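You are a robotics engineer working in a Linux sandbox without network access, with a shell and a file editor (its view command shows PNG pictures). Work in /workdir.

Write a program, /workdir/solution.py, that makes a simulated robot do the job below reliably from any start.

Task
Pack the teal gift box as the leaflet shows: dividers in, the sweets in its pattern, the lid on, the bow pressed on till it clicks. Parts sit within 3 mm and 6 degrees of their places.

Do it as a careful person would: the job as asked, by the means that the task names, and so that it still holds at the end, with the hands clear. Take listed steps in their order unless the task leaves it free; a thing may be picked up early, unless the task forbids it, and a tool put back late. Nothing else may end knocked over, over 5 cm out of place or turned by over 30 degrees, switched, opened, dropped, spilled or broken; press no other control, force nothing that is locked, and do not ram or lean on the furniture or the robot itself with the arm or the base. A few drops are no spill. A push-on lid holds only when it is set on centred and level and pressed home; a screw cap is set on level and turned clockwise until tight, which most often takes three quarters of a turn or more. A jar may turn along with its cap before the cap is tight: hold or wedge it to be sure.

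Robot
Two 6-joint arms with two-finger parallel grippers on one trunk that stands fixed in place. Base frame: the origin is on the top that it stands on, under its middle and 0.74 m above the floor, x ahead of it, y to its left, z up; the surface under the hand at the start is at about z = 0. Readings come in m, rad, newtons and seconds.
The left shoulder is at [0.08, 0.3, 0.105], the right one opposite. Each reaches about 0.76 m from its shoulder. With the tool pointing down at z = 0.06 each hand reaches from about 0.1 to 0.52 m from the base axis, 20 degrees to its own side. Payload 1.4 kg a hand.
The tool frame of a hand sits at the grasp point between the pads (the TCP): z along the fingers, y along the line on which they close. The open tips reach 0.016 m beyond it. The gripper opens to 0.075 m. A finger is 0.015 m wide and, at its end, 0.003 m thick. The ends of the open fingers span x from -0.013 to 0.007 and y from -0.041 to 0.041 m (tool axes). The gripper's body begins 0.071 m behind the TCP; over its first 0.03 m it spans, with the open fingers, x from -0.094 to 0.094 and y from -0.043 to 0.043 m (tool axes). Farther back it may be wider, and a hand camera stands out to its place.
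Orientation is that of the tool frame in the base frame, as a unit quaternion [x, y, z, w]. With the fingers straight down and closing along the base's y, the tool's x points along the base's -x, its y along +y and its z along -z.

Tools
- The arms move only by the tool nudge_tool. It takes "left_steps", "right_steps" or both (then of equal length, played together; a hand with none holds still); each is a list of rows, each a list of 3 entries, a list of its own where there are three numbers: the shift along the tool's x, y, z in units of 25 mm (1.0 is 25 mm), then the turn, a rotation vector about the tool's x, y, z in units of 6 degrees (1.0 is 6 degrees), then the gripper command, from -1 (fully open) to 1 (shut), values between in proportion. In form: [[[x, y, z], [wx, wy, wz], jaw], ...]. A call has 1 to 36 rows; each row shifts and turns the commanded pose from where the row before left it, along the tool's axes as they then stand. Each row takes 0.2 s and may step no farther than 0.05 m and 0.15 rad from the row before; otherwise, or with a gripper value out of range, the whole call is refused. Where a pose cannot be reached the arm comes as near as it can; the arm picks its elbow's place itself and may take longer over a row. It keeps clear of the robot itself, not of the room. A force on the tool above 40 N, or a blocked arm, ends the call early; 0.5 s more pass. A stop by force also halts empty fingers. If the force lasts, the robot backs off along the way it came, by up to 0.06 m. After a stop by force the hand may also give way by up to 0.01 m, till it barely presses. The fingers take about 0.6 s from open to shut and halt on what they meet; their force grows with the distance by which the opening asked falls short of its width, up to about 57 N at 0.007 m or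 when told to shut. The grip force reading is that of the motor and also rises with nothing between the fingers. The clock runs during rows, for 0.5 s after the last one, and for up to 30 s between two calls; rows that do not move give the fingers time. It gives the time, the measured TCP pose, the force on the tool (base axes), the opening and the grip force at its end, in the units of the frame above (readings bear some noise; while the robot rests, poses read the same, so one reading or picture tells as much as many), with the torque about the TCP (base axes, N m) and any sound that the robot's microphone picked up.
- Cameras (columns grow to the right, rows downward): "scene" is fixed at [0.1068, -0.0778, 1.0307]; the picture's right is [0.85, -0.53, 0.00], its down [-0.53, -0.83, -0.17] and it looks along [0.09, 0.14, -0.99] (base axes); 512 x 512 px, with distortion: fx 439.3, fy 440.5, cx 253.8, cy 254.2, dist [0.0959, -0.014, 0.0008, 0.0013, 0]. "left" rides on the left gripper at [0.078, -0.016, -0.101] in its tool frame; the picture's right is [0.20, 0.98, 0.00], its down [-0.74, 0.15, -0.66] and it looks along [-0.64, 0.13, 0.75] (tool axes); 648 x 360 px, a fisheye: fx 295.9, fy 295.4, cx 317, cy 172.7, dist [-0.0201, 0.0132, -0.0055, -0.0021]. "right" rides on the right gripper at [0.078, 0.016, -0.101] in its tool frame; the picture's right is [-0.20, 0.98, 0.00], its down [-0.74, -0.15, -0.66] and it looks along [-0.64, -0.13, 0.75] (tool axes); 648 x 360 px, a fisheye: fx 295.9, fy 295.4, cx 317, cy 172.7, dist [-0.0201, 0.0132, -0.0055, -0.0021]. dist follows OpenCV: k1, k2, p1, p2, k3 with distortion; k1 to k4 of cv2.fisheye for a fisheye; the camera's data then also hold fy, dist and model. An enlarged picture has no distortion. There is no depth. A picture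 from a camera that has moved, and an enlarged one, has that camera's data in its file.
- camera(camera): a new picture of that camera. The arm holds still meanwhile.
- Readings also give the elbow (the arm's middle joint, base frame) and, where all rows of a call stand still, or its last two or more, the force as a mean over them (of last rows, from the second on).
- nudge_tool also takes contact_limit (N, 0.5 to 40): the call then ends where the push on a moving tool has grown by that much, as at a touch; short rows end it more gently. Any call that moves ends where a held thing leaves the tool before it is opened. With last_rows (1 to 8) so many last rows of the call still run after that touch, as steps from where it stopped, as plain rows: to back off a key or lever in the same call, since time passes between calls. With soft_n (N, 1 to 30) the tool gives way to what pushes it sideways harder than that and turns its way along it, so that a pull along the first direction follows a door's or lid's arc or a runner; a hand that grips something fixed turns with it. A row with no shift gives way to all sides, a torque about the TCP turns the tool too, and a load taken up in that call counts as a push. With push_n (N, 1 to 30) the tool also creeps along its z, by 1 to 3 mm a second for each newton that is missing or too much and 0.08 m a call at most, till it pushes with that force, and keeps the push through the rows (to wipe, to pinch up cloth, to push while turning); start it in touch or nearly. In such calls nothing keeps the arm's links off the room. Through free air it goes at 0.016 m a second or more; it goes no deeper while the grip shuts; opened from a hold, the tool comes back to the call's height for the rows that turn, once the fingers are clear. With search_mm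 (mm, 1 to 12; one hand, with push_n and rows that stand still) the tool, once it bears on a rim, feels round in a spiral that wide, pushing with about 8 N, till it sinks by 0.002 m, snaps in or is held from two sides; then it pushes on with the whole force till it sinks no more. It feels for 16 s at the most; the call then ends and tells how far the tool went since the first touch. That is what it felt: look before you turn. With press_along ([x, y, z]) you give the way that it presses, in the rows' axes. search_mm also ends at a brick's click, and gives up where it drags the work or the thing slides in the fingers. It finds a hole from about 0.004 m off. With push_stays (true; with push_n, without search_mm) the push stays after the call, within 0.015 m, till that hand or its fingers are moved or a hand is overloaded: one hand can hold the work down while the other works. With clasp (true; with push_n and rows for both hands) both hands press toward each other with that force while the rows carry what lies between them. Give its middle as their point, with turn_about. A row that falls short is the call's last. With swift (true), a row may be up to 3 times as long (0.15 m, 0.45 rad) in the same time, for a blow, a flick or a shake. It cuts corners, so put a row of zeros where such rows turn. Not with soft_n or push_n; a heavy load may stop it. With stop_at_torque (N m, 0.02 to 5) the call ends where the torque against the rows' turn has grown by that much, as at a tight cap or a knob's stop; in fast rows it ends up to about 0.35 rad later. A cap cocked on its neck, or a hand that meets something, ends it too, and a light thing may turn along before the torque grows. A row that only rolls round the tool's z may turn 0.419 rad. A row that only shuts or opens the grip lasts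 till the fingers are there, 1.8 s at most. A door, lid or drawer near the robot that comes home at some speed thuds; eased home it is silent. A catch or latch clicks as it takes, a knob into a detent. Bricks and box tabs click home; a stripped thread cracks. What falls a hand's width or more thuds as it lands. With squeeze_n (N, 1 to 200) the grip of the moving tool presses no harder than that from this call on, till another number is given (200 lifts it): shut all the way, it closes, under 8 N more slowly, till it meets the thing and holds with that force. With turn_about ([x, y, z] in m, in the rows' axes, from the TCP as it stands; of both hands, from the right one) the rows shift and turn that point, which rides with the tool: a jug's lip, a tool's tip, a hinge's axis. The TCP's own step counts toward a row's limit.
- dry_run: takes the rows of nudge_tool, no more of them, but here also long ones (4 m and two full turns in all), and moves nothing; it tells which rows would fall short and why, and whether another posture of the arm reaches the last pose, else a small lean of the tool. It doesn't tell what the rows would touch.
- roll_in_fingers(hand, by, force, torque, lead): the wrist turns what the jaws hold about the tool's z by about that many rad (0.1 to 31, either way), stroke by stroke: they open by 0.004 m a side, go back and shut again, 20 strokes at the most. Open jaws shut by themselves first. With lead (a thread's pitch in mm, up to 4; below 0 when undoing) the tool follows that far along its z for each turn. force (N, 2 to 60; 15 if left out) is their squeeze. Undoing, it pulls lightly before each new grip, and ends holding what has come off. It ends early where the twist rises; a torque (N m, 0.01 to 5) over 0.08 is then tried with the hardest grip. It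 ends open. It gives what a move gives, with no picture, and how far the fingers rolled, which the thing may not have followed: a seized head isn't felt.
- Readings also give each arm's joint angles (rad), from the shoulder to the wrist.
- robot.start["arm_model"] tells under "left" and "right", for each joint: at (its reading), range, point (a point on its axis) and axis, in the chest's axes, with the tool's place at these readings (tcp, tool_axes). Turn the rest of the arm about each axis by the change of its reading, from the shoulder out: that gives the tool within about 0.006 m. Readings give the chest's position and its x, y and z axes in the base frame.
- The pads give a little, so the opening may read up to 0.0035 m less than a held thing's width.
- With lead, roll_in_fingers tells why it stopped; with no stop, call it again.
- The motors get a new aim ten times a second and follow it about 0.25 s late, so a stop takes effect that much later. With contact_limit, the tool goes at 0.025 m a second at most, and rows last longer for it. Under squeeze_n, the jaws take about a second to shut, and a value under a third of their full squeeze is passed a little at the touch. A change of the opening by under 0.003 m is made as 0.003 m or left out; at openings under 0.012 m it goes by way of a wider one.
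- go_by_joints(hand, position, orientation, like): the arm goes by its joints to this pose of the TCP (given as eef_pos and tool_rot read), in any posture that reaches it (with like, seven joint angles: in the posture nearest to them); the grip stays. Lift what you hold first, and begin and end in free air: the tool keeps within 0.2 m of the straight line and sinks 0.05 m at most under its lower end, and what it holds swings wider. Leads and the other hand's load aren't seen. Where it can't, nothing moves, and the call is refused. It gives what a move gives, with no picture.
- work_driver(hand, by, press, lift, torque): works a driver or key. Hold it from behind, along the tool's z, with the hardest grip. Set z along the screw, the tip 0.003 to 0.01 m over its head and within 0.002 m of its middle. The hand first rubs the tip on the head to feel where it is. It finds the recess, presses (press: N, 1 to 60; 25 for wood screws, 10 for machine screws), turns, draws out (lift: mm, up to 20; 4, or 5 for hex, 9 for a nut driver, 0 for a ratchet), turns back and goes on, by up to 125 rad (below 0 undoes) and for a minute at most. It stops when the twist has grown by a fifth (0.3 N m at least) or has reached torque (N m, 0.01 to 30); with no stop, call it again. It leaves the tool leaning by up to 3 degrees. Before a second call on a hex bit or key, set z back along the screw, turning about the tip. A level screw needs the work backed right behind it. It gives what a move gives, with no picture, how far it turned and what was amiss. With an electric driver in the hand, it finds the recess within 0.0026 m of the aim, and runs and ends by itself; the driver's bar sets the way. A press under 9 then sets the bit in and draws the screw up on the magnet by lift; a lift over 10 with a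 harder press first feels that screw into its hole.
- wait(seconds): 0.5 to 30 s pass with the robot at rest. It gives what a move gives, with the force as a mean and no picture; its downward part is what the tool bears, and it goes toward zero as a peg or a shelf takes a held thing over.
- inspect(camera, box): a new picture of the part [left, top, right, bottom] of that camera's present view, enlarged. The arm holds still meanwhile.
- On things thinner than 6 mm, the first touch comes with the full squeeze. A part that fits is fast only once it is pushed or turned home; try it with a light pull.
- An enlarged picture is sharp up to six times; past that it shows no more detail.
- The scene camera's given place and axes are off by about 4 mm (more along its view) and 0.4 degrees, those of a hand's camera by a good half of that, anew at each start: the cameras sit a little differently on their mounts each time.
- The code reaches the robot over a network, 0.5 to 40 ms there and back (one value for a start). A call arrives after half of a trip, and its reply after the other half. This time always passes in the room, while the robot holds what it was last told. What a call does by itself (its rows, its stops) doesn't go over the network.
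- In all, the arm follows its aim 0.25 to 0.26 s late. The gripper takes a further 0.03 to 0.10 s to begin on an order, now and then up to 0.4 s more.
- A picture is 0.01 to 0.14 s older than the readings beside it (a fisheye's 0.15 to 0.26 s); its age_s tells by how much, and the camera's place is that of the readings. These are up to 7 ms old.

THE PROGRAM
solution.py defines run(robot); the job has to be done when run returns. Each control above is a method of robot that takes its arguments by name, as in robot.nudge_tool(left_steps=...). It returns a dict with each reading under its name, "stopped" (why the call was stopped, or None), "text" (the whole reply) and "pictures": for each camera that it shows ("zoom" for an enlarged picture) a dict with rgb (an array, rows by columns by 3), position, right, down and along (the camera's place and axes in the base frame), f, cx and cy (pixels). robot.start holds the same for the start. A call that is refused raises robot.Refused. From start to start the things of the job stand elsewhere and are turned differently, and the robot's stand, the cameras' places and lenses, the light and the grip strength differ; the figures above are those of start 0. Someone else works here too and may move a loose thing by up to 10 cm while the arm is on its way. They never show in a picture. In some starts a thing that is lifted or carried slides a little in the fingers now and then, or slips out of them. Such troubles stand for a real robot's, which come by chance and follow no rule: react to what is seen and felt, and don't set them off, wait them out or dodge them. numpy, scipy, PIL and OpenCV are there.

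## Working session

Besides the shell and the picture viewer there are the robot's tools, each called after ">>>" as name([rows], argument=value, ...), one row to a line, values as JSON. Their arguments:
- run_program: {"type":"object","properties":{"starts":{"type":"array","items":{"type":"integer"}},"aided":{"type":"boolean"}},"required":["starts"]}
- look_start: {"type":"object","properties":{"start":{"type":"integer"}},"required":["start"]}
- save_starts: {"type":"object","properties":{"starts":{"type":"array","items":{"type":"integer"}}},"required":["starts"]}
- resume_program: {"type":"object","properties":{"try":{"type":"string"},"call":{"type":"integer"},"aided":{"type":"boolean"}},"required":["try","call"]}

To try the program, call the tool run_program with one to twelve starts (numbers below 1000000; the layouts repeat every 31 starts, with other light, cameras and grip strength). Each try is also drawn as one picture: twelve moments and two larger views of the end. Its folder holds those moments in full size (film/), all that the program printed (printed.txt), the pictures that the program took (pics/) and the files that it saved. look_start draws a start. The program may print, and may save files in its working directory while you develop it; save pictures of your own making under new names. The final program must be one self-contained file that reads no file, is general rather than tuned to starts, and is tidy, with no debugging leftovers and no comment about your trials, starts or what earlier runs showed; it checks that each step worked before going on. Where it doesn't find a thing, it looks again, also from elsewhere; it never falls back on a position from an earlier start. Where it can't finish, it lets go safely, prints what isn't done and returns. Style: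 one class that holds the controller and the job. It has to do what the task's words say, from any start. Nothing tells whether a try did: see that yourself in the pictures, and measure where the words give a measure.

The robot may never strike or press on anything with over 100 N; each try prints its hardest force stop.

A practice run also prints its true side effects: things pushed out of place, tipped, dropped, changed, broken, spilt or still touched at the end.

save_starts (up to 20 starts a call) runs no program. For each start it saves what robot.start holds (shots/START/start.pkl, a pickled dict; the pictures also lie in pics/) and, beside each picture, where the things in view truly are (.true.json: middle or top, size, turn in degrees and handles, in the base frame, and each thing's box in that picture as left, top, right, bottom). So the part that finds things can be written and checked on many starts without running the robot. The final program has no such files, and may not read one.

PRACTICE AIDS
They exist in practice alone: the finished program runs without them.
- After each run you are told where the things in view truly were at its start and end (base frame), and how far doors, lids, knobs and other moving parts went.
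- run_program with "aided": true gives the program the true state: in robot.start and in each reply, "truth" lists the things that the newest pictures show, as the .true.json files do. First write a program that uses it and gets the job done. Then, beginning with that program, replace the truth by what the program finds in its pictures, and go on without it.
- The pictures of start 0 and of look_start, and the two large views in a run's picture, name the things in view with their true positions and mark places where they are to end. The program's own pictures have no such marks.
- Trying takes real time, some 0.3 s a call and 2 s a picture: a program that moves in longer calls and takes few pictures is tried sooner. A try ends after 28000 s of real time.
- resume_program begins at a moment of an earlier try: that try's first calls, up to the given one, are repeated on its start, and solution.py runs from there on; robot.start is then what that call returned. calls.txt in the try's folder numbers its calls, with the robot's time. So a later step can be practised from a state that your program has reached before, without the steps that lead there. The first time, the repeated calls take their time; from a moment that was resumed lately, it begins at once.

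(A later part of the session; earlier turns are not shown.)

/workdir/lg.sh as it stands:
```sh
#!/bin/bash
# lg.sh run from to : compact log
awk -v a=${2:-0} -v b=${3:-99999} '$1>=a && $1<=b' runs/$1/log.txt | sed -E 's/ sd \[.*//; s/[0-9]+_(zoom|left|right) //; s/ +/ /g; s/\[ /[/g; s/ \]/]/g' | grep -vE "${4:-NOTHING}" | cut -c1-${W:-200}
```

```bash
cd /workdir
cat sm.sh; W=150 ./lg.sh 032_start112 0 9999 'fit |creep|settle|down|held|grip' | awk '!/looks=0/' | head -24; echo; W=170 ./lg.sh 032_start114 0 9999 'fit |creep|settle|held|grip|search|lie|flav' | sed -n '/dropped/,$p' | head -32
```

```text
#!/bin/bash
# one line per plan
W=170 ./lg.sh $1 ${2:-0} ${3:-99999} ' search| fit | settle| flavour ok=True| creep' | sed -E 's/ part=.*//; s/ t[0-9]+ / /; s/kind=//; s/hand=//; s/ grasp=.*source=(\[[^]]*\]).*/ \1/; s/ F=\[.*//; s/held held=(\[[^]]*\]).*/H\1/; s/down miss=/D/; s/grip opening=/G/; s/ F=([0-9.]+) held=.*//; s/check miss=/C/; s/ opening=/ o/; s/failed fetched=/FAIL /; s/cost=//; s/ est .* true / T/; s/ tilt=([0-9]+\.?[0-9]?)[0-9]*/ \1/; s/pressed miss=/P/; s/clicked=//; s/displaced slot=/~/; s/ share=/ /' | awk '/ plan /{$2="";printf "\n%s",$0;next}{$1="";printf "|%s",$0}' | sed 's/| /|/g; s/  / /g' | cut -c1-${WW:-230}; echo
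9 t10 search name=box looks=1 found=[[244.0, 342.0]]
33 t73 displaced slot=box share=0.0
42 t84 search name=box looks=1 found=[[166.0, 315.0]]
43 t84 calibrated sighted=4 shift=[19.6 -59.6 0. 0.2 0.1 0.3]
51 t87 search name=box looks=1 found=[[184.0, 324.0]]
85 t164 search name=box looks=1 found=[[196.0, 312.0]]
86 t164 calibrated sighted=6 shift=[-0. -0.1 -0.1 -0.1 0. 0.]
86 t164 search name=long looks=1 found=[[253.0, 598.0], [221.0, 612.0]]
86 t164 search name=long looks=1 found=[[253.0, 598.0], [221.0, 612.0]]
86 t164 plan kind=long hand=left cost=2.264 grasp=[72.2 0. 23.1] [0. 170. 0.] source=[253.5 597.5 8.] [0. 0. 72.2] index=[0. -23.5]
119 t231 check miss=[0.3 -0.2 0.8] tilt=0.296 est [0.3 -23.7 5.8] true [0.4 -24. 14.]
119 t231 search name=long looks=1 found=[[221.0, 612.0]]
119 t231 plan kind=long hand=left cost=0.647 grasp=[-35. 0. 22.8] [0. 180. 0.] source=[221. 611.7 8.] [0. 0. 72.3] index=[0. 23.5]
152 t296 check miss=[-0.9 0.1 1.1] tilt=0.339 est [-0.9 23.6 6.1] true [-0.4 24. 14.]
152 t296 search name=short looks=1 found=[[355.0, 570.0], [322.0, 580.0], [288.0, 590.0]]
152 t296 search name=short looks=1 found=[[355.0, 570.0], [322.0, 580.0], [288.0, 590.0]]
152 t296 plan kind=short hand=left cost=2.225 grasp=[37. 0. 22.8] [0. 180. 0.] source=[287.9 590.4 8.] [0. 0. 72.2] index=[0. 0.]
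181 t350 check miss=[-1. 0.6 1.3] tilt=0.268 est [-0.6 -1. 6.3] true [0. 0. 14.]
181 t350 search name=short looks=1 found=[[355.0, 570.0], [322.0, 580.0]]
181 t350 plan kind=short hand=left cost=1.612 grasp=[37. 0. 22.8] [0. 180. 0.] source=[321.6 580.3 8.] [0. 0. 72.] index=[-47. 0.]
216 t413 check miss=[0.9 0.9 1.8] tilt=0.166 est [-47.9 0.9 6.8] true [-47. 0.2 14.]
216 t413 search name=short looks=1 found=[[355.0, 570.0]]
216 t413 failed 
225 t423 search name=short looks=1 found=[[354.0, 570.0]]

774 t1829 dropped at=[131.3 -14.8 93.7] inbox=[-55.7 -24.6 93.7] t=[(array([161., -53., 20.]), 177)]
776 t1832 failed 
```

```bash
cd /workdir && ls && wc -l src/*.py && cat build.py && cat odd.sh sm.sh lg.sh
```

```text
A.npy
D.pkl
Ts.pkl
a1.txt
a2.txt
bowfit.pkl
boxfits.pkl
build.py
bx0.py
dev.py
e1.py
e10.py
e11.py
e12.py
e13.py
e14.py
e15.py
e2.py
e3.py
e4.py
e5.py
e6.py
e7.py
e8.py
e9.py
ed.py
ev.py
ex2.py
exlib.py
items.pkl
kin.py
lay.py
lg.sh
m1.py
mont.py
odd.sh
off.py
p1.py
pics
runs
shots
sm.sh
solution.py
src
src_023
src_024
src_old
start0
t.py
t1.py
t10.py
t11.py
t12.py
t12b.py
t13.py
t14.py
t15.py
t16.py
t17.py
t18.py
t19.py
t2.py
t20.py
t21.py
t22.py
t23.py
t24.py
t25.py
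t26.py
t27.py
t28.py
t29.py
t3.py
t30.py
t31.py
t32.py
t33.py
t34.py
t35.py
t36.py
t37.py
t38.py
t39.py
t4.py
t40.py
t41.py
t42.py
t43.py
t44.py
t45.py
t46.py
t47.py
t48.py
t49.py
t5.py
t50.py
t51.py
t52.py
t53.py
t54.py
t55.py
t56.py
t6.py
t7.py
t8.py
t9.py
tr.py
v
views.pkl
  246 src/a_geom.py
  210 src/b_fit.py
   60 src/c_kin.py
   78 src/d_parts.py
  182 src/e_find.py
  395 src/f_robot.py
  664 src/g_job.py
 1835 total
import sys,glob
src=''.join(open(f).read() for f in sorted(glob.glob('/workdir/src/*.py')))
if sys.argv[1:]==['final']:
    src=''.join(l for l in src.splitlines(True) if '#dev' not in l)
else:
    src+=open('/workdir/dev.py').read()+''.join(open(f).read() for f in sys.argv[1:])
compile(src,'solution.py','exec');open('/workdir/solution.py','w').write(src);print(len(src.splitlines()),'lines')
#!/bin/bash
# only the plans that did not go straight through
for s in "${@:2}"; do echo == $s; WW=3000 ./sm.sh $1_start$s | sed -E "s/stopped why=None text=\['[a-z]+ hand out of reach, approached as far as the arm can: row [0-9]+ \(row [0-9]+: ([^;]*);[^|]*/REACH \1/g; s/stopped why=stopped in row ([0-9]+) \([a-z]+ hand\): the held thing left[^|]*/SLIP\1/g; s/ text=\[[^|]*//g; s/\|pushing[^|]*//g" | grep -vE "^[0-9]+ [a-z]+[^|]*\|D[^|]*\|G[^|]*\|H[^|]*\|D[^|]*\|((P|SOUND|snap)[^|]*\|)*C[^|]*$|^\|calibrated sighted=6[^|]*$|^$" | sed -E 's/ T\[[^]]*\]//g; s/D\[[^] ]* [^] ]* ([^]]*)\]/D\1/g' | cut -c1-${WW:-260}; done
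#!/bin/bash
# one line per plan
W=170 ./lg.sh $1 ${2:-0} ${3:-99999} ' search| fit | settle| flavour ok=True| creep' | sed -E 's/ part=.*//; s/ t[0-9]+ / /; s/kind=//; s/hand=//; s/ grasp=.*source=(\[[^]]*\]).*/ \1/; s/ F=\[.*//; s/held held=(\[[^]]*\]).*/H\1/; s/down miss=/D/; s/grip opening=/G/; s/ F=([0-9.]+) held=.*//; s/check miss=/C/; s/ opening=/ o/; s/failed fetched=/FAIL /; s/cost=//; s/ est .* true / T/; s/ tilt=([0-9]+\.?[0-9]?)[0-9]*/ \1/; s/pressed miss=/P/; s/clicked=//; s/displaced slot=/~/; s/ share=/ /' | awk '/ plan /{$2="";printf "\n%s",$0;next}{$1="";printf "|%s",$0}' | sed 's/| /|/g; s/  / /g' | cut -c1-${WW:-230}; echo
#!/bin/bash
# lg.sh run from to : compact log
awk -v a=${2:-0} -v b=${3:-99999} '$1>=a && $1<=b' runs/$1/log.txt | sed -E 's/ sd \[.*//; s/[0-9]+_(zoom|left|right) //; s/ +/ /g; s/\[ /[/g; s/ \]/]/g' | grep -vE "${4:-NOTHING}" | cut -c1-${W:-200}
```

```bash
cd /workdir && cat src/g_job.py | sed -n 1,420p
```

```text
    # ------------------------------------------------------------ finding things

    def view_pose(self, hand, point, roll=0.0, height=0.09):
        """A pose within reach from which the hand's camera sees a point, or None.

        The hand stays short of a far point; at a near one it turns aside and goes a little beyond.
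        """
        facing, side = self.facing(hand, point), np.copysign(70 * DEG, roll)
        short = [(back, roll * max(0, 1 - back / 0.12), lean) for back in np.arange(0, 0.3, 0.02) for lean in (0, 12, 24)]
        beyond = [(-back, turn, lean) for turn in (roll, side, -side) for back in (0, 0.02, 0.04, 0.06)
                  for lean in (0, -12) if back * np.cos(turn) < 0.025]
        near = norm(point[:2] - self.arms[hand].chain["points"][0, :2]) < 0.2
        for back, turn, lean in beyond if near else short:
            spot = point[:2] - back * np.array([np.cos(facing), np.sin(facing)])
            goal = pointing_down(np.r_[spot, height], facing + turn, lean * DEG)
            if self.strain(hand, goal, 0) < np.inf:
                return goal
        return None

    def add_view(self, name, pictures):
        """Keeps pictures for the finders, masked where the robot is in the way or the view is flat."""
        for picture in pictures:
            picture["hidden"] = shadow(picture, self.blockers(name))
        if name != "scene" or not self.views or self.views[-1].name != "scene":
            self.views.append(SimpleNamespace(name=name, pictures=[], gone=[]))
        self.views[-1].pictures += pictures
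        self.views[-1].finds = {}

    def view_from_above(self, stance):
        """Takes enlarged pictures of the whole table, with the arms swung aside."""
        self.park(*HANDS, stance=stance)
        lens = self.robot.start["pictures"]["scene"]
        table = np.stack(np.meshgrid(np.linspace(0.08, 0.52, 12), np.linspace(-0.55, 0.7, 32), 0), -1)
        pixels = project(lens, apply(inv(self.camera("scene")), table.reshape(-1, 3)))
        size = int(0.36 * lens["rgb"].shape[0])
        corners = itertools.product(np.linspace(0, lens["rgb"].shape[0] - size, 3).astype(int), repeat=2)
        self.add_view("scene", [self.picture("scene", np.r_[corner, np.add(corner, size)].tolist()) for corner in corners
                                if (np.abs(pixels - corner - size / 2).max(1) < 0.42 * size).any()])

    def view_from_hand(self, hand):
        """Takes pictures of the table with a free hand's camera, from places that differ a little each time."""
        if hand == self.holder:
            return
        self.set_jaw(hand, FULL_OPENING)
        foot, pictures = self.arms[hand].chain["points"][0], []
        side = np.sign(foot[1])
        for ahead, outward, yaw in TOUR:
            goals = (pointing_down((foot[0] + ahead + dx, foot[1] + side * (outward + dy), 0.135), side * (yaw + turn) * DEG)
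                     for dx, dy, turn in self.random.uniform((-0.02, -0.03, -25), (0.01, 0, 25), (12, 3)))
            if self.go(hand, next((goal for goal in goals if self.strain(hand, goal, 0) < np.inf), None)):
                pictures.append(self.picture(hand))
                self.add_view(hand, pictures[-1:])
        self.add_view(hand, pictures)

    def forget_views(self):
        self.views, self.looks = [], 0

    def finds(self, finder, name):
        """What the present views show of this name, less what has been taken since."""
        found = []
        for view in self.views:
            if finder not in view.finds:
                for picture in view.pictures * (view.name == "scene"):
                    picture["camera"] = self.camera("scene")
                view.finds[finder] = finder(view.pictures)
            for T in view.finds[finder][name]:
                if all(norm(gap(T, other)[:2]) > 0.018 for other in found + view.gone):
                    found.append(T)
        return found

    def search(self, finder, name, count=1, wanted=lambda T: True):
        """Finds things of a name, in ever more thorough looks over the table till there are that many."""
        looks = [(self.view_from_above, 0), (self.view_from_above, 1)] + [(self.view_from_hand, h) for h in HANDS]
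        while True:
            found = list(filter(wanted, self.finds(finder, name)))
            self.note("search", name=name, looks=self.looks, found=np.array([T[:2, 3] * 1e3 for T in found]).round().tolist())  #dev
            if len(found) >= count or self.looks == len(looks):
                return found
            look, argument = looks[self.looks]
            look(argument)
            self.looks += 1

    def in_box(self, T, margin=0.0):
        return (np.abs(apply(inv(self.estimate("box")), T[:3, 3])[:2]) - margin < (0.1, 0.077)).all()

    def strayed(self, T):
        """Whether a part lies elsewhere than those of its kind first did."""
        return bool(self.homes) and all(norm(gap(T, home)[:2]) > 0.015 for home in self.homes)

    def perched(self, T):
        """Whether a part at this pose may have fallen onto the box."""
        return bool(self.lost) and self.strayed(T) and self.in_box(T, self.kind.perch[0] * MM)

    def loose_parts(self, count):
        """Where parts of the present kind lie that are not yet packed; any that fell into the box come first.

        What is found at the robot's own feet, or where two close looks showed nothing, is no part.
        """
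        def unpacked(T):
            if norm(self.posts - T[:2, 3]).min() < 0.075 or sum(norm(gap(T, M)[:2]) < 0.02 for M in self.mirages) > 1:
                return False
            if self.kind.shape is not SWEET:
                return not self.in_box(T) or (self.perched(T) and not self.kind.slender)
            return all(norm(gap(self.estimate("box") @ place, T)[:2]) > 0.025
                       for kind, place in self.packed if kind.shape is SWEET)

        found = self.search(self.kind.finder, self.kind.name, count, unpacked) or list(filter(unpacked, self.lost))
        found = [raised(T, self.perched(T) * self.kind.perch[1] * MM) for T in found]
        return [T for T in found if self.in_box(T) and self.setbacks(None, T) < 4] or found

    def locate_box(self):
        """Finds the box anew, wherever it is, and keeps its ends as they were."""
        self.forget_views()
        found = self.search(find_box, "box")
        if not found:
            raise Unfinished("the box is not to be found")
        yaw = yaw_of(self.estimate("box"))
        T = flat(*found[0][:2, 3], yaw + wrap(yaw_of(found[0]) - yaw, np.pi))
        self.assume("box", T, spread((10, 10, 0.3), (0.05, 0.05, 3)))
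        self.sight("scene", [self.enlarged("scene", T[:3, 3], 0.16)], "box", BOX, self.teal())

    # ------------------------------------------------------------ close looks

    def wide_picture(self, hand):
        return self.picture(hand, [144, 0, 504, 360])

    def contents(self):
        """The solids that stand in the box, in its frame."""
        return [s for kind, place in self.packed for s in placed(place, kind.shape)]

    def lid_is_on(self):
        return any(kind.name == "lid" for kind, _ in self.packed)

    def teal(self):
        """The box's colour, which is paler where it may be seen through the lid."""
        return "veiled teal" if self.kind.name in ("lid", "bow") else "teal"

    def sight_box(self, hand, wide):
        """Measures the box, which may have been nudged since the last look; by its lid once that is on."""
        self.doubt("box", spread((0.2, 0.2, 0), (0, 0, 0.1)))
        slack = spread((6, 6, 0), (0, 0, 3))
        if self.lid_is_on():
            return self.sight(hand, [wide], "box", placed(flat(0, 0, 0, FLANGE), LID_LINES), "trim", BOX_WALLS, slack)
        sweets = [s for kind, place in self.packed if kind.shape is SWEET for s in placed(place, SWEET)]
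        return self.sight(hand, [self.picture(hand), wide], "box", BOX, self.teal(), sweets, slack)

    def part_pose(self):
        return self.estimate("part") if self.holder is None else self.tool(self.holder) @ self.estimate("part")

    def toppled(self):
        return tilt_of(self.part_pose()) > 45 * DEG

    def sight_part(self, hand, wide=None, any_yaw=False):
        """Measures the part by each of its marks; the last mark decides whether it was seen."""
        for solids, colour, close in self.kind.marks:
            middle = apply(self.part_pose(), corners_of(solids).mean(0))
            picture = self.enlarged(hand, middle, 0.07) if close else wide or self.wide_picture(hand)
            if any_yaw and self.kind.yaw_step and solids is self.kind.marks[-1][0]:
                self.find_yaw(hand, picture, solids, colour)
            seen = self.sight(hand, [picture], "part", solids, colour, BOX_WALLS + self.contents(),
                              slack=self.kind.slides_within if self.holder else None)
        if seen and solids is SWEET and not (self.holder or self.toppled()):
            seen = flavour_at(picture, apply(self.in_camera(hand, "part"), UP * BALL)) == self.kind.name
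            self.note("flavour", ok=seen, rgb=np.array(flavour_at.last))  #dev
        return seen

    def find_yaw(self, hand, picture, solids, colour):
        """Tries every yaw of the part, and starts its estimate anew from the best."""
        step, angles, tries = self.kind.yaw_step, self.read_angles(hand), []
        guess, _, prior = self.forecast(lambda state: self.in_camera(hand, "part", angles, state))
        for turn in (flat(0, 0, yaw * DEG) for yaw in range(0, 180, step)):
            axes = np.kron(np.eye(2), turn[:3, :3])
            doubt = 2 * axes.T @ prior @ axes + spread(1.4, (0.5, 0.5, step / 2))
            tries.append(search_outline(picture, solids, colour, guess @ turn, doubt, self.blockers(hand), 1000))
        T = self.camera(hand) @ max(tries, key=lambda pair: pair[0])[1]
        if self.strayed(T):
            self.assume("part", T, spread(2, 2))
        else:
            self.assume("part", flat(*T[:2, 3], yaw_of(T)), spread((2, 2, 0.5), (0.1, 0.1, 2)))

    def find_lie(self, hand):
        """Tries the ways in which a sweet may lie, in views from three sides, and starts its estimate anew from the best."""
        lies = [flat(0, 0, heading * DEG) @ pose(turn=(0, tilt * DEG, 0)) @ pose(-UP * BALL)
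                for heading in range(0, 360, 30) for tilt in (70, 115)]
        T, views = self.estimate("part"), []
        for roll in np.radians([0, 70, -70]):
            if roll and not self.view_part(hand, T, roll):
                continue
            picture = self.enlarged(hand, apply(T, UP * BALL), 0.07)
            blockers = self.blockers(hand) + placed(self.in_camera(hand, "box"), BOX_WALLS + self.contents())
            eye = inv(self.camera(hand))
            fits = [fit_outline([picture], SWEET, "rough", eye @ T, spread((7, 7, 2), 0.1), blockers)]
            for guess in eye @ pose(apply(inv(eye) @ fits[0].pose, UP * BALL)) @ lies:
                fits.append(refine_outline([picture], SWEET, "rough", guess, spread(3, (12, 5, 0.1)), blockers, guess))
            views.append([(fit.share, inv(eye) @ fit.pose) for fit in fits])
            self.note("lie", upright=fits[0].share, best=max(fit.share for fit in fits[1:]))  #dev
            if fits[0].share > max(0.7, *(fit.share + 0.05 for fit in fits[1:])):
                break
        best = max(zip(*views), key=lambda lie: sum(share for share, _ in lie))
        T = max(best, key=lambda view: view[0])[1]
        self.assume("part", T, spread(2, (4, 4, 0.1)) if tilt_of(T) > 45 * DEG else self.kind.found_within)

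    def calibrate(self):
        """Learns the arms' errors from their fingers and from views of the box; anew if the box moved meanwhile."""
        for attempt in range(4):
            self.start_filter()
            self.locate_box()
            before, sighted = self.in_camera("scene", "box"), 0
            for hand in HANDS[::-1]:
                for roll, opening in ((0, FULL_OPENING), (-75 * DEG, 0.03), (75 * DEG, 0.055)):
                    self.set_jaw(hand, opening)
                    self.go(hand, self.view_pose(hand, self.estimate("box")[:3, 3], roll))
                    wide = self.wide_picture(hand)
                    self.sight_fingers(hand, wide)
                    sighted += self.sight_box(hand, wide)
            self.locate_box()
            shift = step_of(inv(before) @ self.in_camera("scene", "box"))
            self.note("calibrated", sighted=sighted, shift=np.r_[shift[:3] * 1e3, shift[3:] / DEG])  #dev
            if sighted >= 5 - attempt and norm(shift[:2]) < 4 * MM and abs(shift[5]) < 2 * DEG:
                return

    # ------------------------------------------------------------ planning

    def elbow_room(self, hand, T):
        """How far the hand at this pose is from the arms' shoulders and the camera's pole."""
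        corners = apply(T, HAND_CORNERS * (1, 1 if hand == "left" else -1, 1))
        needed = np.interp(corners[:, 2], (0.095, 0.14, 0.19), (0.068, 0.052, 0.03))
        return (norm(corners[:, None, :2] - self.posts).min(1) - needed).min()

    def strain(self, hand, T, clearance=0.04):
        """How awkward it is to hold the tool at a pose and this far above it; infinite if it cannot be."""
        chain = self.arms[hand].chain
        roll = abs(wrap(yaw_of(T) + np.pi - self.facing(hand, T[:3, 3])))
        space = self.elbow_room(hand, T)
        if roll > 2.3 or space < 0.008 or not 0.08 < norm(T[:2, 3] - chain["points"][0, :2]) < 0.62:
            return np.inf
        low = self.angles_for(hand, T)
        room = min(joint_room(chain, low), joint_room(chain, self.angles_for(hand, raised(T, clearance))))
        if room < 0.06:
            return np.inf
        space = min(space, self.elbow_room(hand, forward(chain, low)[0]))
        return np.inf if space < 0.008 else 6 * max(0, 0.25 - room) + 0.1 * roll + 70 * max(0, 0.03 - space)

    def easiest(self, hand, T, turns, grasp):
        """Among the turned poses that are alike for a part, the easiest to reach, with its strain."""
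        facing = self.facing(hand, T[:3, 3]) + np.pi
        options = sorted((T @ flat(0, 0, 2 * np.pi * k / turns) for k in range(turns)),
                         key=lambda option: abs(wrap(yaw_of(option @ grasp) - facing)))
        best = (np.inf, options[0])
        for option in options[:max(2, turns // 2)]:
            cost = self.strain(hand, option @ grasp) + self.setbacks(hand, option @ grasp) + self.pinch(option @ grasp)
            best = min(best, (cost, option), key=lambda pair: pair[0])
            if cost < 0.15:
                break
        return best

    def setbacks(self, hand, T):
        """The cost of a tool pose near which tries have failed; the more alike, the higher."""
        steps = [(other == hand, gap(T, tried), tried[:3, 1]) for other, tried in self.failures]
        return sum(1 + same * (1 + 2 * (norm(step[3:]) < 0.1)) + 2 * (abs(T[:3, 1] @ across) > 0.98)
                   for same, step, across in steps if norm(step[:2]) < 0.02)

    def pinch(self, T):
        """The cost of a tool pose at a sweet in the box, for what the opened fingers lack of room in its cell."""
        if self.kind.shape is not SWEET or not self.in_box(T):
            return 0.0
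        half = (self.kind.parting / 2 + 3.3) * MM
        corners = apply(inv(self.estimate("box")) @ T, [(x, y, FINGER_TIP) for x in (-0.0073, 0.0063) for y in (-half, half)])
        off_centre = wrap(corners[:, :2] - (PITCH / 2, 0), PITCH)
        return 0.4 * max(0, np.abs(off_centre).max() / MM - 20)

    def ways(self, sources, places):
        """For each source and each place in the box's frame, the easiest way to carry the part there."""
        kind = self.kind
        ways = [[SimpleNamespace(cost=np.inf) for _ in places] for _ in sources]
        for lean, hand, (x, yaw) in itertools.product(np.radians([0, 10, -10, 19, -19, 27]), HANDS, kind.holds):
            toll = 1.5 * abs(lean) + 0.006 * max(0, x)
            if max(way.cost for row in ways for way in row) < toll or (lean < 0 and x > 50):
                continue
            low_end = pose((3 * MM * np.sign(lean), 0, FINGER_TIP))
            grasp = pointing_down((x * MM, 0, kind.tips * MM), yaw * DEG, lean) @ inv(low_end)
            picks = [self.easiest(hand, T, kind.turns[0], grasp) for T in sources]
            puts = [self.easiest(hand, self.estimate("box") @ place, kind.turns[1], grasp) for place in places]
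            for (i, pick), (j, put) in itertools.product(enumerate(picks), enumerate(puts)):
                cost = pick[0] + put[0] + toll + 2 * norm(gap(pick[1], put[1])[3:]) * (kind.name == "lid")
                if cost < ways[i][j].cost:
                    ways[i][j] = SimpleNamespace(cost=cost, hand=hand, grasp=grasp, source=pick[1], goal=put[1],
                                                 place=places[j])
        return ways

    def choose(self, sources, places):
        """The way to the first place that can be served, with the parts shared out best; None if none can."""
        ways = self.ways(sources, places)
        costs = np.minimum([[way.cost for way in row] for row in ways], 100)
        pairs = [(j, i) for i, j in zip(*optimize.linear_sum_assignment(costs)) if costs[i, j] < 100]
        return ways[min(pairs)[1]][min(pairs)[0]] if pairs else None

    # ------------------------------------------------------------ taking and placing

    def settle(self, hand, aim, hover, look, tolerance):
        """Hovers over the pose that aim gives, looking and correcting till the tool is right above it."""
        for attempt in range(6):
            if not (self.go(hand, raised(aim(), hover * MM)) and look()):
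                return False
            miss = gap(raised(aim(), hover * MM), self.tool(hand))
            error = norm(miss[:2]) / MM + self.kind.radius * norm(miss[3:]) + 0.2 * abs(miss[2]) / MM
            self.note("settle", miss=np.r_[miss[:3] * 1e3, miss[3:] / DEG], error=error)  #dev
            if error < tolerance * (1 + 0.2 * attempt):
                return True
        return False

    def stand_off(self, hand, T, back, up):
        """Moves to a look at where the tool is to go, from behind and above as far as there is room."""
        for shift in (back, back / 2, 0):
            goal = moved(T, shift * flat(0, 0, yaw_of(T))[:3, 0] + up * UP)
            if self.strain(hand, goal, 0) < (np.inf if shift == 0 else 1.2):
                return self.go(hand, goal)
        return self.go(hand, raised(T, 0.04))

    def view_part(self, hand, T, roll=0.0):
        """Moves to a look at a part at this pose; a slender one is seen from its side."""
        if self.kind.slender:
            across = wrap(yaw_of(T) + np.pi / 2 - self.facing(hand, T[:3, 3]), np.pi)
            roll = across - np.clip(across, -30 * DEG, 30 * DEG) + roll / 2
        return self.go(hand, self.view_pose(hand, T[:3, 3], roll, T[2, 3] + (self.kind.top + 45) * MM))

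    def expect(self, T, doubt):
        """Starts the part's estimate at a pose; one that has strayed from where it first lay may lie on something."""
        self.assume("part", T, doubt * self.kind.found_within)
        if self.perched(T) or (self.strayed(T) and not self.in_box(T)):
            self.doubt("part", doubt * self.kind.strays_within)

    def spot(self, way):
        """Looks from a distance whether the part is where it was found, and how it lies."""
        hand = way.hand
        self.expect(way.source, 1.0)
        self.set_jaw(hand, FULL_OPENING)
        if not ((self.kind.slender and self.view_part(hand, way.source))
                or self.stand_off(hand, way.source @ way.grasp, 0.04, 0.045)):
            return False
        seen = self.sight_part(hand, any_yaw=True)
        if self.kind.shape is SWEET and 0.3 < self.share < 0.8:
            self.find_lie(hand)
            return self.sight_part(hand)
        return seen

    def holds(self, hand):
        return self.opening(hand) > 0.6 * self.kind.width[0] * MM

    def take(self, way):
        """Picks the part up; tells whether it is in the hand.

        A sweet is taken by its ball. A grip that is too wide lies on its paper cup and is made anew higher up.
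        """
        hand, kind, arm = way.hand, self.kind, self.arms[way.hand]
        self.expect(way.source, 0.5)

        def aim():
            return raised(self.estimate("part") @ way.grasp, arm.shallow * (kind.shape is SWEET))

        for _ in range(3):
            self.set_jaw(hand, (kind.parting if self.in_box(way.source) else kind.opening) * MM)
            if not self.settle(hand, aim, kind.top - kind.tips + 9, lambda: self.sight_part(hand), 1.8):
                return False
            if self.lower(hand, aim(), 0.006) > 4 * MM:
                self.rise(hand)
                return False
            self.note("down", miss=gap(aim(), self.tool(hand))[:3] * 1e3, part=self.estimate("part"), F=self.reading[hand + "_force"])  #dev
            self.close_on(way)
            width = self.opening(hand) / MM
            if kind.width[0] < width < kind.width[1] and self.rise(hand) and self.holds(hand):
                return True
            self.release(hand)
            if kind.shape is not SWEET or kind.width[0] < width < kind.width[1]:
                return False
            arm.shallow = np.clip(arm.shallow + np.sign(width - kind.width[1]) * 1.5 * MM, -1.5 * MM, 3 * MM)
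        return False

    def close_on(self, way):
        """Shuts the fingers on the part, which centres it between them."""
        hand, tips = way.hand, self.kind.tips * MM * UP
        self.grip(hand, 0, squeeze_n=self.kind.squeeze)
        held = inv(self.tool(hand)) @ self.estimate("part")
        turn = pose(turn=(0, rotvec(held @ way.grasp)[1], 0)) @ inv(way.grasp)
        self.assume("part", pose(apply(held, tips) * (1, 0, 1), turn[:3, :3]) @ pose(-tips), self.kind.held_within)
        self.holder, self.origin = hand, self.arms[hand].aim
        self.note("grip", opening=self.opening(hand) * 1e3, F=self.reading[hand + "_grip_force"], held=self.estimate("part") @ way.grasp)  #dev

    def rise(self, hand):
        return self.glide(hand, raised(self.tool(hand, self.arms[hand].aim), 0.03))

    def release(self, hand):
        """Lets go and draws the hand straight up; the part is then looked for where it was left."""
        self.assume("part", self.part_pose(), self.kind.lands_within)
        self.holder = None
        self.grip(hand, max(self.kind.parting * MM, self.opening(hand) + 6 * MM), squeeze_n=200)
        self.rise(hand)

    def way_to_turn(self, turn, vacant):
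        """The easiest way to take a toppled sweet across its cup and set it down turned toward upright by so much.

        Where the fingers have no room for that, they take it from another side and only bring it to the vacant spot.
        """
        T, ways = self.estimate("part"), []
        hold, here = pose((0, 0, 5 * MM - FINGER_TIP)), flat(*apply(T, UP * 0.013)[:2], 0, lowest(T, SWEET))
        grips = [(90 - 90 * side, bias * DEG, side * turn) for side in (1, -1) for bias in (0, 7, -7, 14)]
        grips += [(yaw + back, 0, 0) for yaw in (45, 90, 135) for back in (0, 180)]
        for hand, (yaw, bias, swing) in itertools.product(HANDS, grips):
            pick = pointing_down(apply(T, UP * 0.013), heading_of(T) + yaw * DEG, bias - swing / 2) @ hold
            toll = self.strain(hand, pick) + self.setbacks(hand, pick) + self.pinch(pick) + 4 * abs(bias) + 1.8 * (not swing)
            grounds = [vacant] + [here] * (swing != 0 and not self.in_box(T))
            for ground, roll in itertools.product(grounds, np.radians([0, 45, -45, 80, -80, 110, -110])):
                middle = apply(ground, UP * 0.016)
                put = pointing_down(middle, self.facing(hand, middle) + roll, bias + swing / 2) @ hold
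                ways.append(SimpleNamespace(cost=toll + (toll < np.inf and self.strain(hand, put)), hand=hand,
                                            grasp=inv(T) @ pick, put=put, ground=ground[2, 3], turn=abs(swing)))
        return min(ways, key=lambda way: way.cost)

    def turn_up(self, vacant):
```

```bash
cd /workdir && cat src/g_job.py | sed -n 420,664p; cat src/e_find.py | sed -n 120,182p
```

```text
    def turn_up(self, vacant):
        """Turns a toppled sweet toward upright, and gives the pose at which to look for it next.

        The wrist cannot lean far enough to do that in one go: a sweet that lies on its ball
        is laid on the side of its cup, and from there it is set on its base.
        """
        tilt, ground = tilt_of(self.estimate("part")), lowest(self.estimate("part"), SWEET)
        way = self.way_to_turn(tilt - (75 if tilt > 90 * DEG else 14) * DEG, vacant)
        hand = way.hand
        self.note("turn", hand=way.hand, cost=way.cost, turn=way.turn / DEG, tilt=tilt / DEG, heading=heading_of(self.estimate("part")) / DEG, ground=ground * 1e3, put=way.put[:3, 3] * 1e3)  #dev

        def aim():
            return self.estimate("part") @ way.grasp

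        self.set_jaw(hand, (38 if self.in_box(aim()) else self.kind.opening) * MM)
        if way.cost == np.inf or not self.settle(hand, aim, 32, lambda: self.sight_part(hand), 2.0):
            self.failures.append((hand, aim()))
        elif self.lower(hand, aim(), 0.006) > 5 * MM:
            self.failures.append((hand, aim()))
            self.rise(hand)
        else:
            self.close_on(way)
            self.doubt("part", spread(1, (8, 8, 0)))
            if self.rise(hand) and self.go(hand, raised(way.put, 0.025)) and self.holds(hand):
                self.sight_part(hand)
                T, ground = self.part_pose(), way.ground
                self.note("turned", tilt=tilt_of(T) / DEG, held=self.estimate("part") @ way.grasp)  #dev
                rest = unit(np.cross(T[:3, 2], UP)) * np.clip(tilt_of(T) - tilt + way.turn, -8 * DEG, 8 * DEG)
                self.go(hand, turned_about(self.tool(hand), apply(T, UP * BALL), rest))
                self.lower(hand, raised(self.tool(hand), ground - lowest(self.part_pose(), SWEET) - 2 * MM), 0.004)
                self.note("set", tilt=tilt_of(self.part_pose()) / DEG, over=(lowest(self.part_pose(), SWEET) - ground) * 1e3)  #dev
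            else:
                self.failures.append((hand, self.tool(hand, self.origin)))
            self.release(hand)
        return flat(*apply(self.estimate("part"), UP * BALL)[:2], 0, ground)

    def put_back(self):
        """Sets what a hand still holds down where it was taken from, and lets go."""
        hand = self.holder
        if hand and self.holds(hand):
            self.go(hand, raised(self.tool(hand, self.origin), 0.04))
            self.lower(hand, self.tool(hand, self.origin), 0.006)
        if hand:
            self.release(hand)

    def put(self, hand, place):
        """Sets the held part down at a place that is given in the box's frame; tells whether it did.

        A part that meets something on its way down is lifted and aimed anew. A divider that has
        caught on the box's wall tips the wrist, and is then aimed away from the end that stayed up.
        """
        kind, sighted, aside = self.kind, SimpleNamespace(box=True), np.zeros(3)

        def aim():
            return moved(self.estimate("box") @ place, aside) @ inv(self.estimate("part"))

        def look():
            wide = self.wide_picture(hand)
            sighted.box = self.sight_box(hand, wide)
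            self.doubt("part", kind.held_within / 9)
            return sighted.box and self.holds(hand) and self.sight_part(hand, wide)

        self.doubt("part", kind.held_within)
        for _ in range(5):
            place = inv(self.estimate("box")) @ self.easiest(
                hand, self.estimate("box") @ place, kind.turns[1], inv(self.estimate("part")))[1]
            if (self.stand_off(hand, aim(), 0.02, (kind.entry + 12) * MM) and look()
                    and self.settle(hand, aim, kind.entry, look, 1.0)):
                self.note("held", held=self.estimate("part"), opening=self.opening(hand) * 1e3)  #dev
                if self.seat(hand, aim()):
                    self.release(hand)
                    return True
                if kind.slender:
                    _, across, _ = axes = (self.estimate("box") @ place)[:3, :3].T
                    aside += np.sign(gap(self.tool(hand), aim())[3:] @ across) * 1.5 * MM * axes[0]
                elif kind.shape is SWEET:
                    self.failures.append((hand, aim()))
                self.glide(hand, raised(aim(), kind.entry * MM))
            else:
                self.failures.append((hand, aim()))
            if not self.holds(hand):
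                return False
            if not sighted.box:
                self.locate_box()
        return False

    def seat(self, hand, goal):
        """Lowers the held part, presses it home if it needs that, and tells whether it went all the way."""
        self.clicked = False
        height = self.lower(hand, raised(goal, -0.5 * MM), 0.004)
        self.note("down", miss=gap(goal, self.tool(hand))[:3] * 1e3, F=self.reading[hand + "_force"])  #dev
        for force in self.kind.presses:
            if height < 7 * MM and not self.clicked:
                self.press(hand, force)
                self.note("pressed", miss=gap(goal, self.tool(hand))[:3] * 1e3, F=self.reading[hand + "_force"][2], clicked=self.clicked)  #dev
        return self.clicked if self.kind.name == "bow" else gap(self.tool(hand), goal)[2] < 4.5 * MM

    def check(self, hand, place):
        """Looks at the part that was just set down: None if it is not seen, else whether it sits well."""
        kind, left_at = self.kind, inv(self.estimate("box")) @ self.estimate("part")
        if kind.shape is SWEET:
            left_at = flat(*left_at[:2, 3], 0, FLOOR)
        self.set_jaw(hand, FULL_OPENING if kind.name == "bow" else 0.06)
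        sits = None
        for attempt, roll in enumerate((0, 50 * DEG, -50 * DEG)):
            if attempt or kind.slender:
                self.view_part(hand, self.estimate("box") @ place, roll)
            else:
                self.go(hand, self.tool(hand))
            wide = self.wide_picture(hand)
            if not self.sight_box(hand, wide):
                self.locate_box()
                continue
            if sits is None:
                self.assume("part", self.estimate("box") @ left_at, (1 + 3 * attempt) * kind.lands_within)
            if self.sight_part(hand, wide):
                miss = step_of(inv(self.estimate("box") @ place) @ self.estimate("part")) / MM
                tilt = np.arccos(min(1.0, self.estimate("part")[2, 2]))
                self.note("check", miss=miss[:3], tilt=tilt / DEG)  #dev
                if norm(miss[:2]) < kind.leeway[0] and abs(miss[2]) + kind.radius * tilt < kind.leeway[1]:
                    return True
                if sits is False:
                    break
                sits = False
        return sits

    def fetch(self, sources, places):
        """Picks up one of the parts; gives the way by which it goes to one of the places, or None if that fails."""
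        way = self.choose(sources, places) if sources else None
        if way is None:
            return None
        found, place = way.source, way.place
        vacant = max(self.homes or sources, key=lambda home: min(norm(gap(home, T)[:2]) for T in sources))
        self.note("plan", kind=self.kind.name, hand=way.hand, cost=way.cost, grasp=way.grasp, source=way.source, index=place[:2, 3] * 1e3)  #dev
        for _ in range(6):
            if not self.spot(way):
                self.mirages.append(way.source)
                break
            toppled = self.toppled()
            way = self.choose([self.turn_up(vacant) if toppled else self.estimate("part")], [place]) or way
            if not toppled:
                if not self.take(way):
                    break
                for view in self.views:
                    view.gone.append(found)
                return way
        self.failures.append((way.hand, way.source @ way.grasp))
        return None

    def true_up(self, hand, place):
        """Checks the part that stands at a place, and sets it anew till it sits well; tells whether it is there."""
        for attempt in range(4):
            sits = self.check(hand, place)
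            if sits is None and self.kind.name != "bow":
                return False
            way = None if sits is not False or attempt == 3 or self.kind.name == "bow" else self.choose([self.estimate("part")], [place])
            if way is None:
                break
            hand = way.hand
            self.note("plan", kind=self.kind.name, hand=way.hand, cost=way.cost, grasp=way.grasp, source=way.source, index=-1)  #dev
            if not self.take(way):
                self.failures.append((hand, way.source @ way.grasp))
            elif not self.put(hand, place):
                return False
        if sits is False:
            self.faults.append(f"a {self.kind.name} part does not sit quite in its place")
        self.packed.append((self.kind, inv(self.estimate("box")) @ self.estimate("part")))
        return True

    def give_up_part(self):
        """Frees the hand after a failed try, and notes where a part was last known to be."""
        self.put_back()
        self.lost, self.upset = [flat(*self.estimate("part")[:2, 3])], True

    def review(self):
        """Looks at each packed sweet again after something has fallen, and sets right those that were knocked."""
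        self.upset = False
        for index in [k for k, (kind, _) in enumerate(self.packed) if kind.shape is SWEET][::-1]:
            self.kind, at = self.packed.pop(index)
            place = min(self.kind.places, key=lambda cell: norm(gap(cell, at)[:2]))
            T = self.estimate("box") @ at
            hand = "left" if T[1, 3] > 0 else "right"
            self.view_part(hand, T)
            self.assume("part", T, self.kind.lands_within)
            if not self.true_up(hand, place):
                self.give_up_part()

    def open_places(self, kind):
        return [place for place in kind.places
                if all(other is not kind or norm(gap(place, at)[:2]) > 0.02 for other, at in self.packed)]

    def pack_one(self):
        """Brings a part of the present kind to one of its places; tells whether it did.

        A lid that fell onto the box is first laid back where it lay before, so that the sweets can be seen.
        """
        places = self.open_places(self.kind)
        sources = self.loose_parts(len(places))
        lifting_off = self.kind.name == "lid" and any(map(self.perched, sources))
        way = self.fetch(sources, [inv(self.estimate("box")) @ self.homes[0]] if lifting_off else places)
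        if way is None:
            return False
        if lifting_off:
            self.origin = self.angles_for(way.hand, way.goal @ way.grasp)
        else:
            if self.kind.name == "lid":
                self.homes = [way.source]
            if self.put(way.hand, way.place) and self.true_up(way.hand, way.place):
                return True
        self.give_up_part()
        return False

    def pack_all(self, kind):
        """Brings a part of this kind to each of its open places; leaves off where the sweets must be seen to first."""
        self.kind, self.failures, self.mirages, self.homes, self.lost = kind, [], [], [], []
        self.homes = self.loose_parts(len(self.open_places(kind)))
        for _ in range(2 * len(kind.places) + 6):
            if kind.name == "lid" and self.upset and not any(map(self.perched, self.loose_parts(1))):
                return self.review()
            if not self.pack_one():
                self.note("failed")  #dev
                self.forget_views()
            if not self.open_places(kind):
                return
        raise Unfinished(f"{len(self.open_places(kind))} of the {kind.name} parts could not be placed")

    def pack(self):
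        """Does the whole job; where it cannot, it lets go and says what is left undone."""
        try:
            self.calibrate()
            for kind in STEPS * 6:
                if kind is next(filter(self.open_places, STEPS), None):
                    self.pack_all(kind)
        except (Unfinished, self.robot.Refused) as trouble:
            self.faults.append(str(trouble))
            for hand in HANDS:
                self.rebase(hand)
            self.put_back()
        self.park(*HANDS)
        self.faults += [f"{kind.name} not packed" for kind in filter(self.open_places, STEPS)]
        print("Not done: " + "; ".join(self.faults) if self.faults else "The gift box is packed.")


def run(robot):
    GiftBoxPacker(robot).pack()
    return {kind: [flat(*xy, 0, 0.004) for xy in round_patches(view, mask, 2, 7, 21, 40)]
            for kind, mask in (("chocolate", dark), ("coconut", speckled), ("pink", pink))}


def flavour_at(picture, middle):
    """The flavour of the sweet whose ball has this middle in the camera's frame."""
    spots = np.stack(np.meshgrid(*[np.linspace(-7, 7, 15) * MM] * 2, 0), -1) + middle
    red, green, blue = np.median(sample(tint(picture, "rgb"), project(picture, spots)).reshape(-1, 3), axis=0)
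    light = np.percentile(picture["rgb"][..., 1], 75)
    flavour_at.last = (red, green, blue, light)  #dev
    if red < 1.42 * green and red > 0.42 * light:
        return "coconut"
    return "chocolate" if blue < 0.85 * green or red < 0.35 * light else "pink"


# ---------------------------------------------------------------- the leaflet's steps

def part_kind(name, finder, places, **traits):
    """How a kind of part is found, seen, held and set down. Lengths among the traits are in mm.

    marks: solids that a hand's camera fits, with their colour and whether they need a close-up;
    turns: how many turned poses are alike where it is taken and where it is put; holds: the x and yaw
    at which the fingers may take it; tips: their height on it; width: what a sound grip reads;
    opening, parting: of the fingers before and after; entry: the straight way down to its place;
    radius: what a turn's error acts on; leeway: how far from its place it may seem, sideways and upward;
    perch: how far beside the box a fallen part may still rest on it, and how high it then lies.
    """
    usual = {"holds": [(0, 0)], "squeeze": 200, "radius": 0, "presses": (), "travel": 95, "yaw_step": None,
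             "slender": False, "leeway": (2.4, 3), "found_within": spread((5, 5, 0.5), 0.1),
             "strays_within": spread((0, 0, 3), 0), "perch": (0, 0), "lands_within": spread(1.5, (0.3, 1, 1))}
    return SimpleNamespace(name=name, finder=finder, places=places, shape=traits["marks"][0][0], **{**usual, **traits})


def divider_kind(name, half, offsets, places):
    return part_kind(name, find_dividers, places, marks=[(DIVIDERS[name], "gold", False)], slender=True, turns=(2, 2),
                     holds=[(x, 0) for x in offsets], tips=7, width=(0.9, 6), opening=24, parting=16, top=18, entry=27,
                     radius=half, leeway=(5, 5), found_within=spread((7, 5, 0.4), (0.3, 0.3, 2)),
                     held_within=spread((1, 0.1, 0.6), (0.2, 0.4, 0.15)), slides_within=spread((6, 0.3, 5), (0.5, 6, 0.5)))


def sweet_kind(flavour):
    cells = [flat((column - 1.5) * PITCH, (1 - row) * PITCH, 0, FLOOR) for row, letters in enumerate(PATTERN)
             for column, letter in enumerate(letters) if FLAVOURS[letter] == flavour]
    return part_kind(flavour, find_sweets, cells, marks=[(SWEET, "rough", True)], turns=(24, 24), tips=16,
                     width=(25, 28.3), opening=46, parting=33.5, squeeze=3, top=29.5, entry=26, leeway=(2.2, 3),
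                     lands_within=spread((2, 2, 0.3), 0.1), held_within=spread((1, 0.3, 1), 0.2),
                     slides_within=spread((2.5, 0.3, 1.5), 0.2), strays_within=spread((2, 2, 6), 0), perch=(0, 6))


STEPS = [
    divider_kind("long", 92, (-35, 35, 72), [flat(0, side * PITCH / 2, 0, FLOOR) for side in (-1, 1)]),
    divider_kind("short", 68, (-9, 37), [flat(k * PITCH, 0, np.pi / 2, FLOOR) for k in (0, -1, 1)]),
    sweet_kind("chocolate"), sweet_kind("coconut"), sweet_kind("pink"),
    part_kind("lid", find_lid, [flat(0, 0, 0, FLANGE)], marks=[(STUD, "gold", True), (LID_LINES, "trim", False)],
              turns=(2, 2), holds=[(0, yaw) for yaw in range(15, 180, 30)], yaw_step=5, tips=41, width=(13, 22),
              opening=40, parting=34, top=54, entry=33, radius=100, presses=(12,), travel=115,
              held_within=spread(1, 1), slides_within=spread(4, 4), strays_within=spread((6, 6, 12), (6, 6, 0)),
              perch=(100, 17)),
    part_kind("bow", find_bow, [flat(0, 0, 0, FLANGE + LID_TOP)], marks=[(BOW, "red", True)],
              turns=(2, 2), holds=[(0, yaw) for yaw in range(0, 180, 45)], yaw_step=15, tips=4, width=(36, 50),
              opening=64, parting=60, top=30, entry=34, presses=(18, 24, 30, 35), travel=105,
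              held_within=spread((1, 0.7, 1), 1.5), slides_within=spread((4, 2, 4), 6),
              strays_within=spread((5, 5, 4), (2, 2, 0)), perch=(0, 42))]
```

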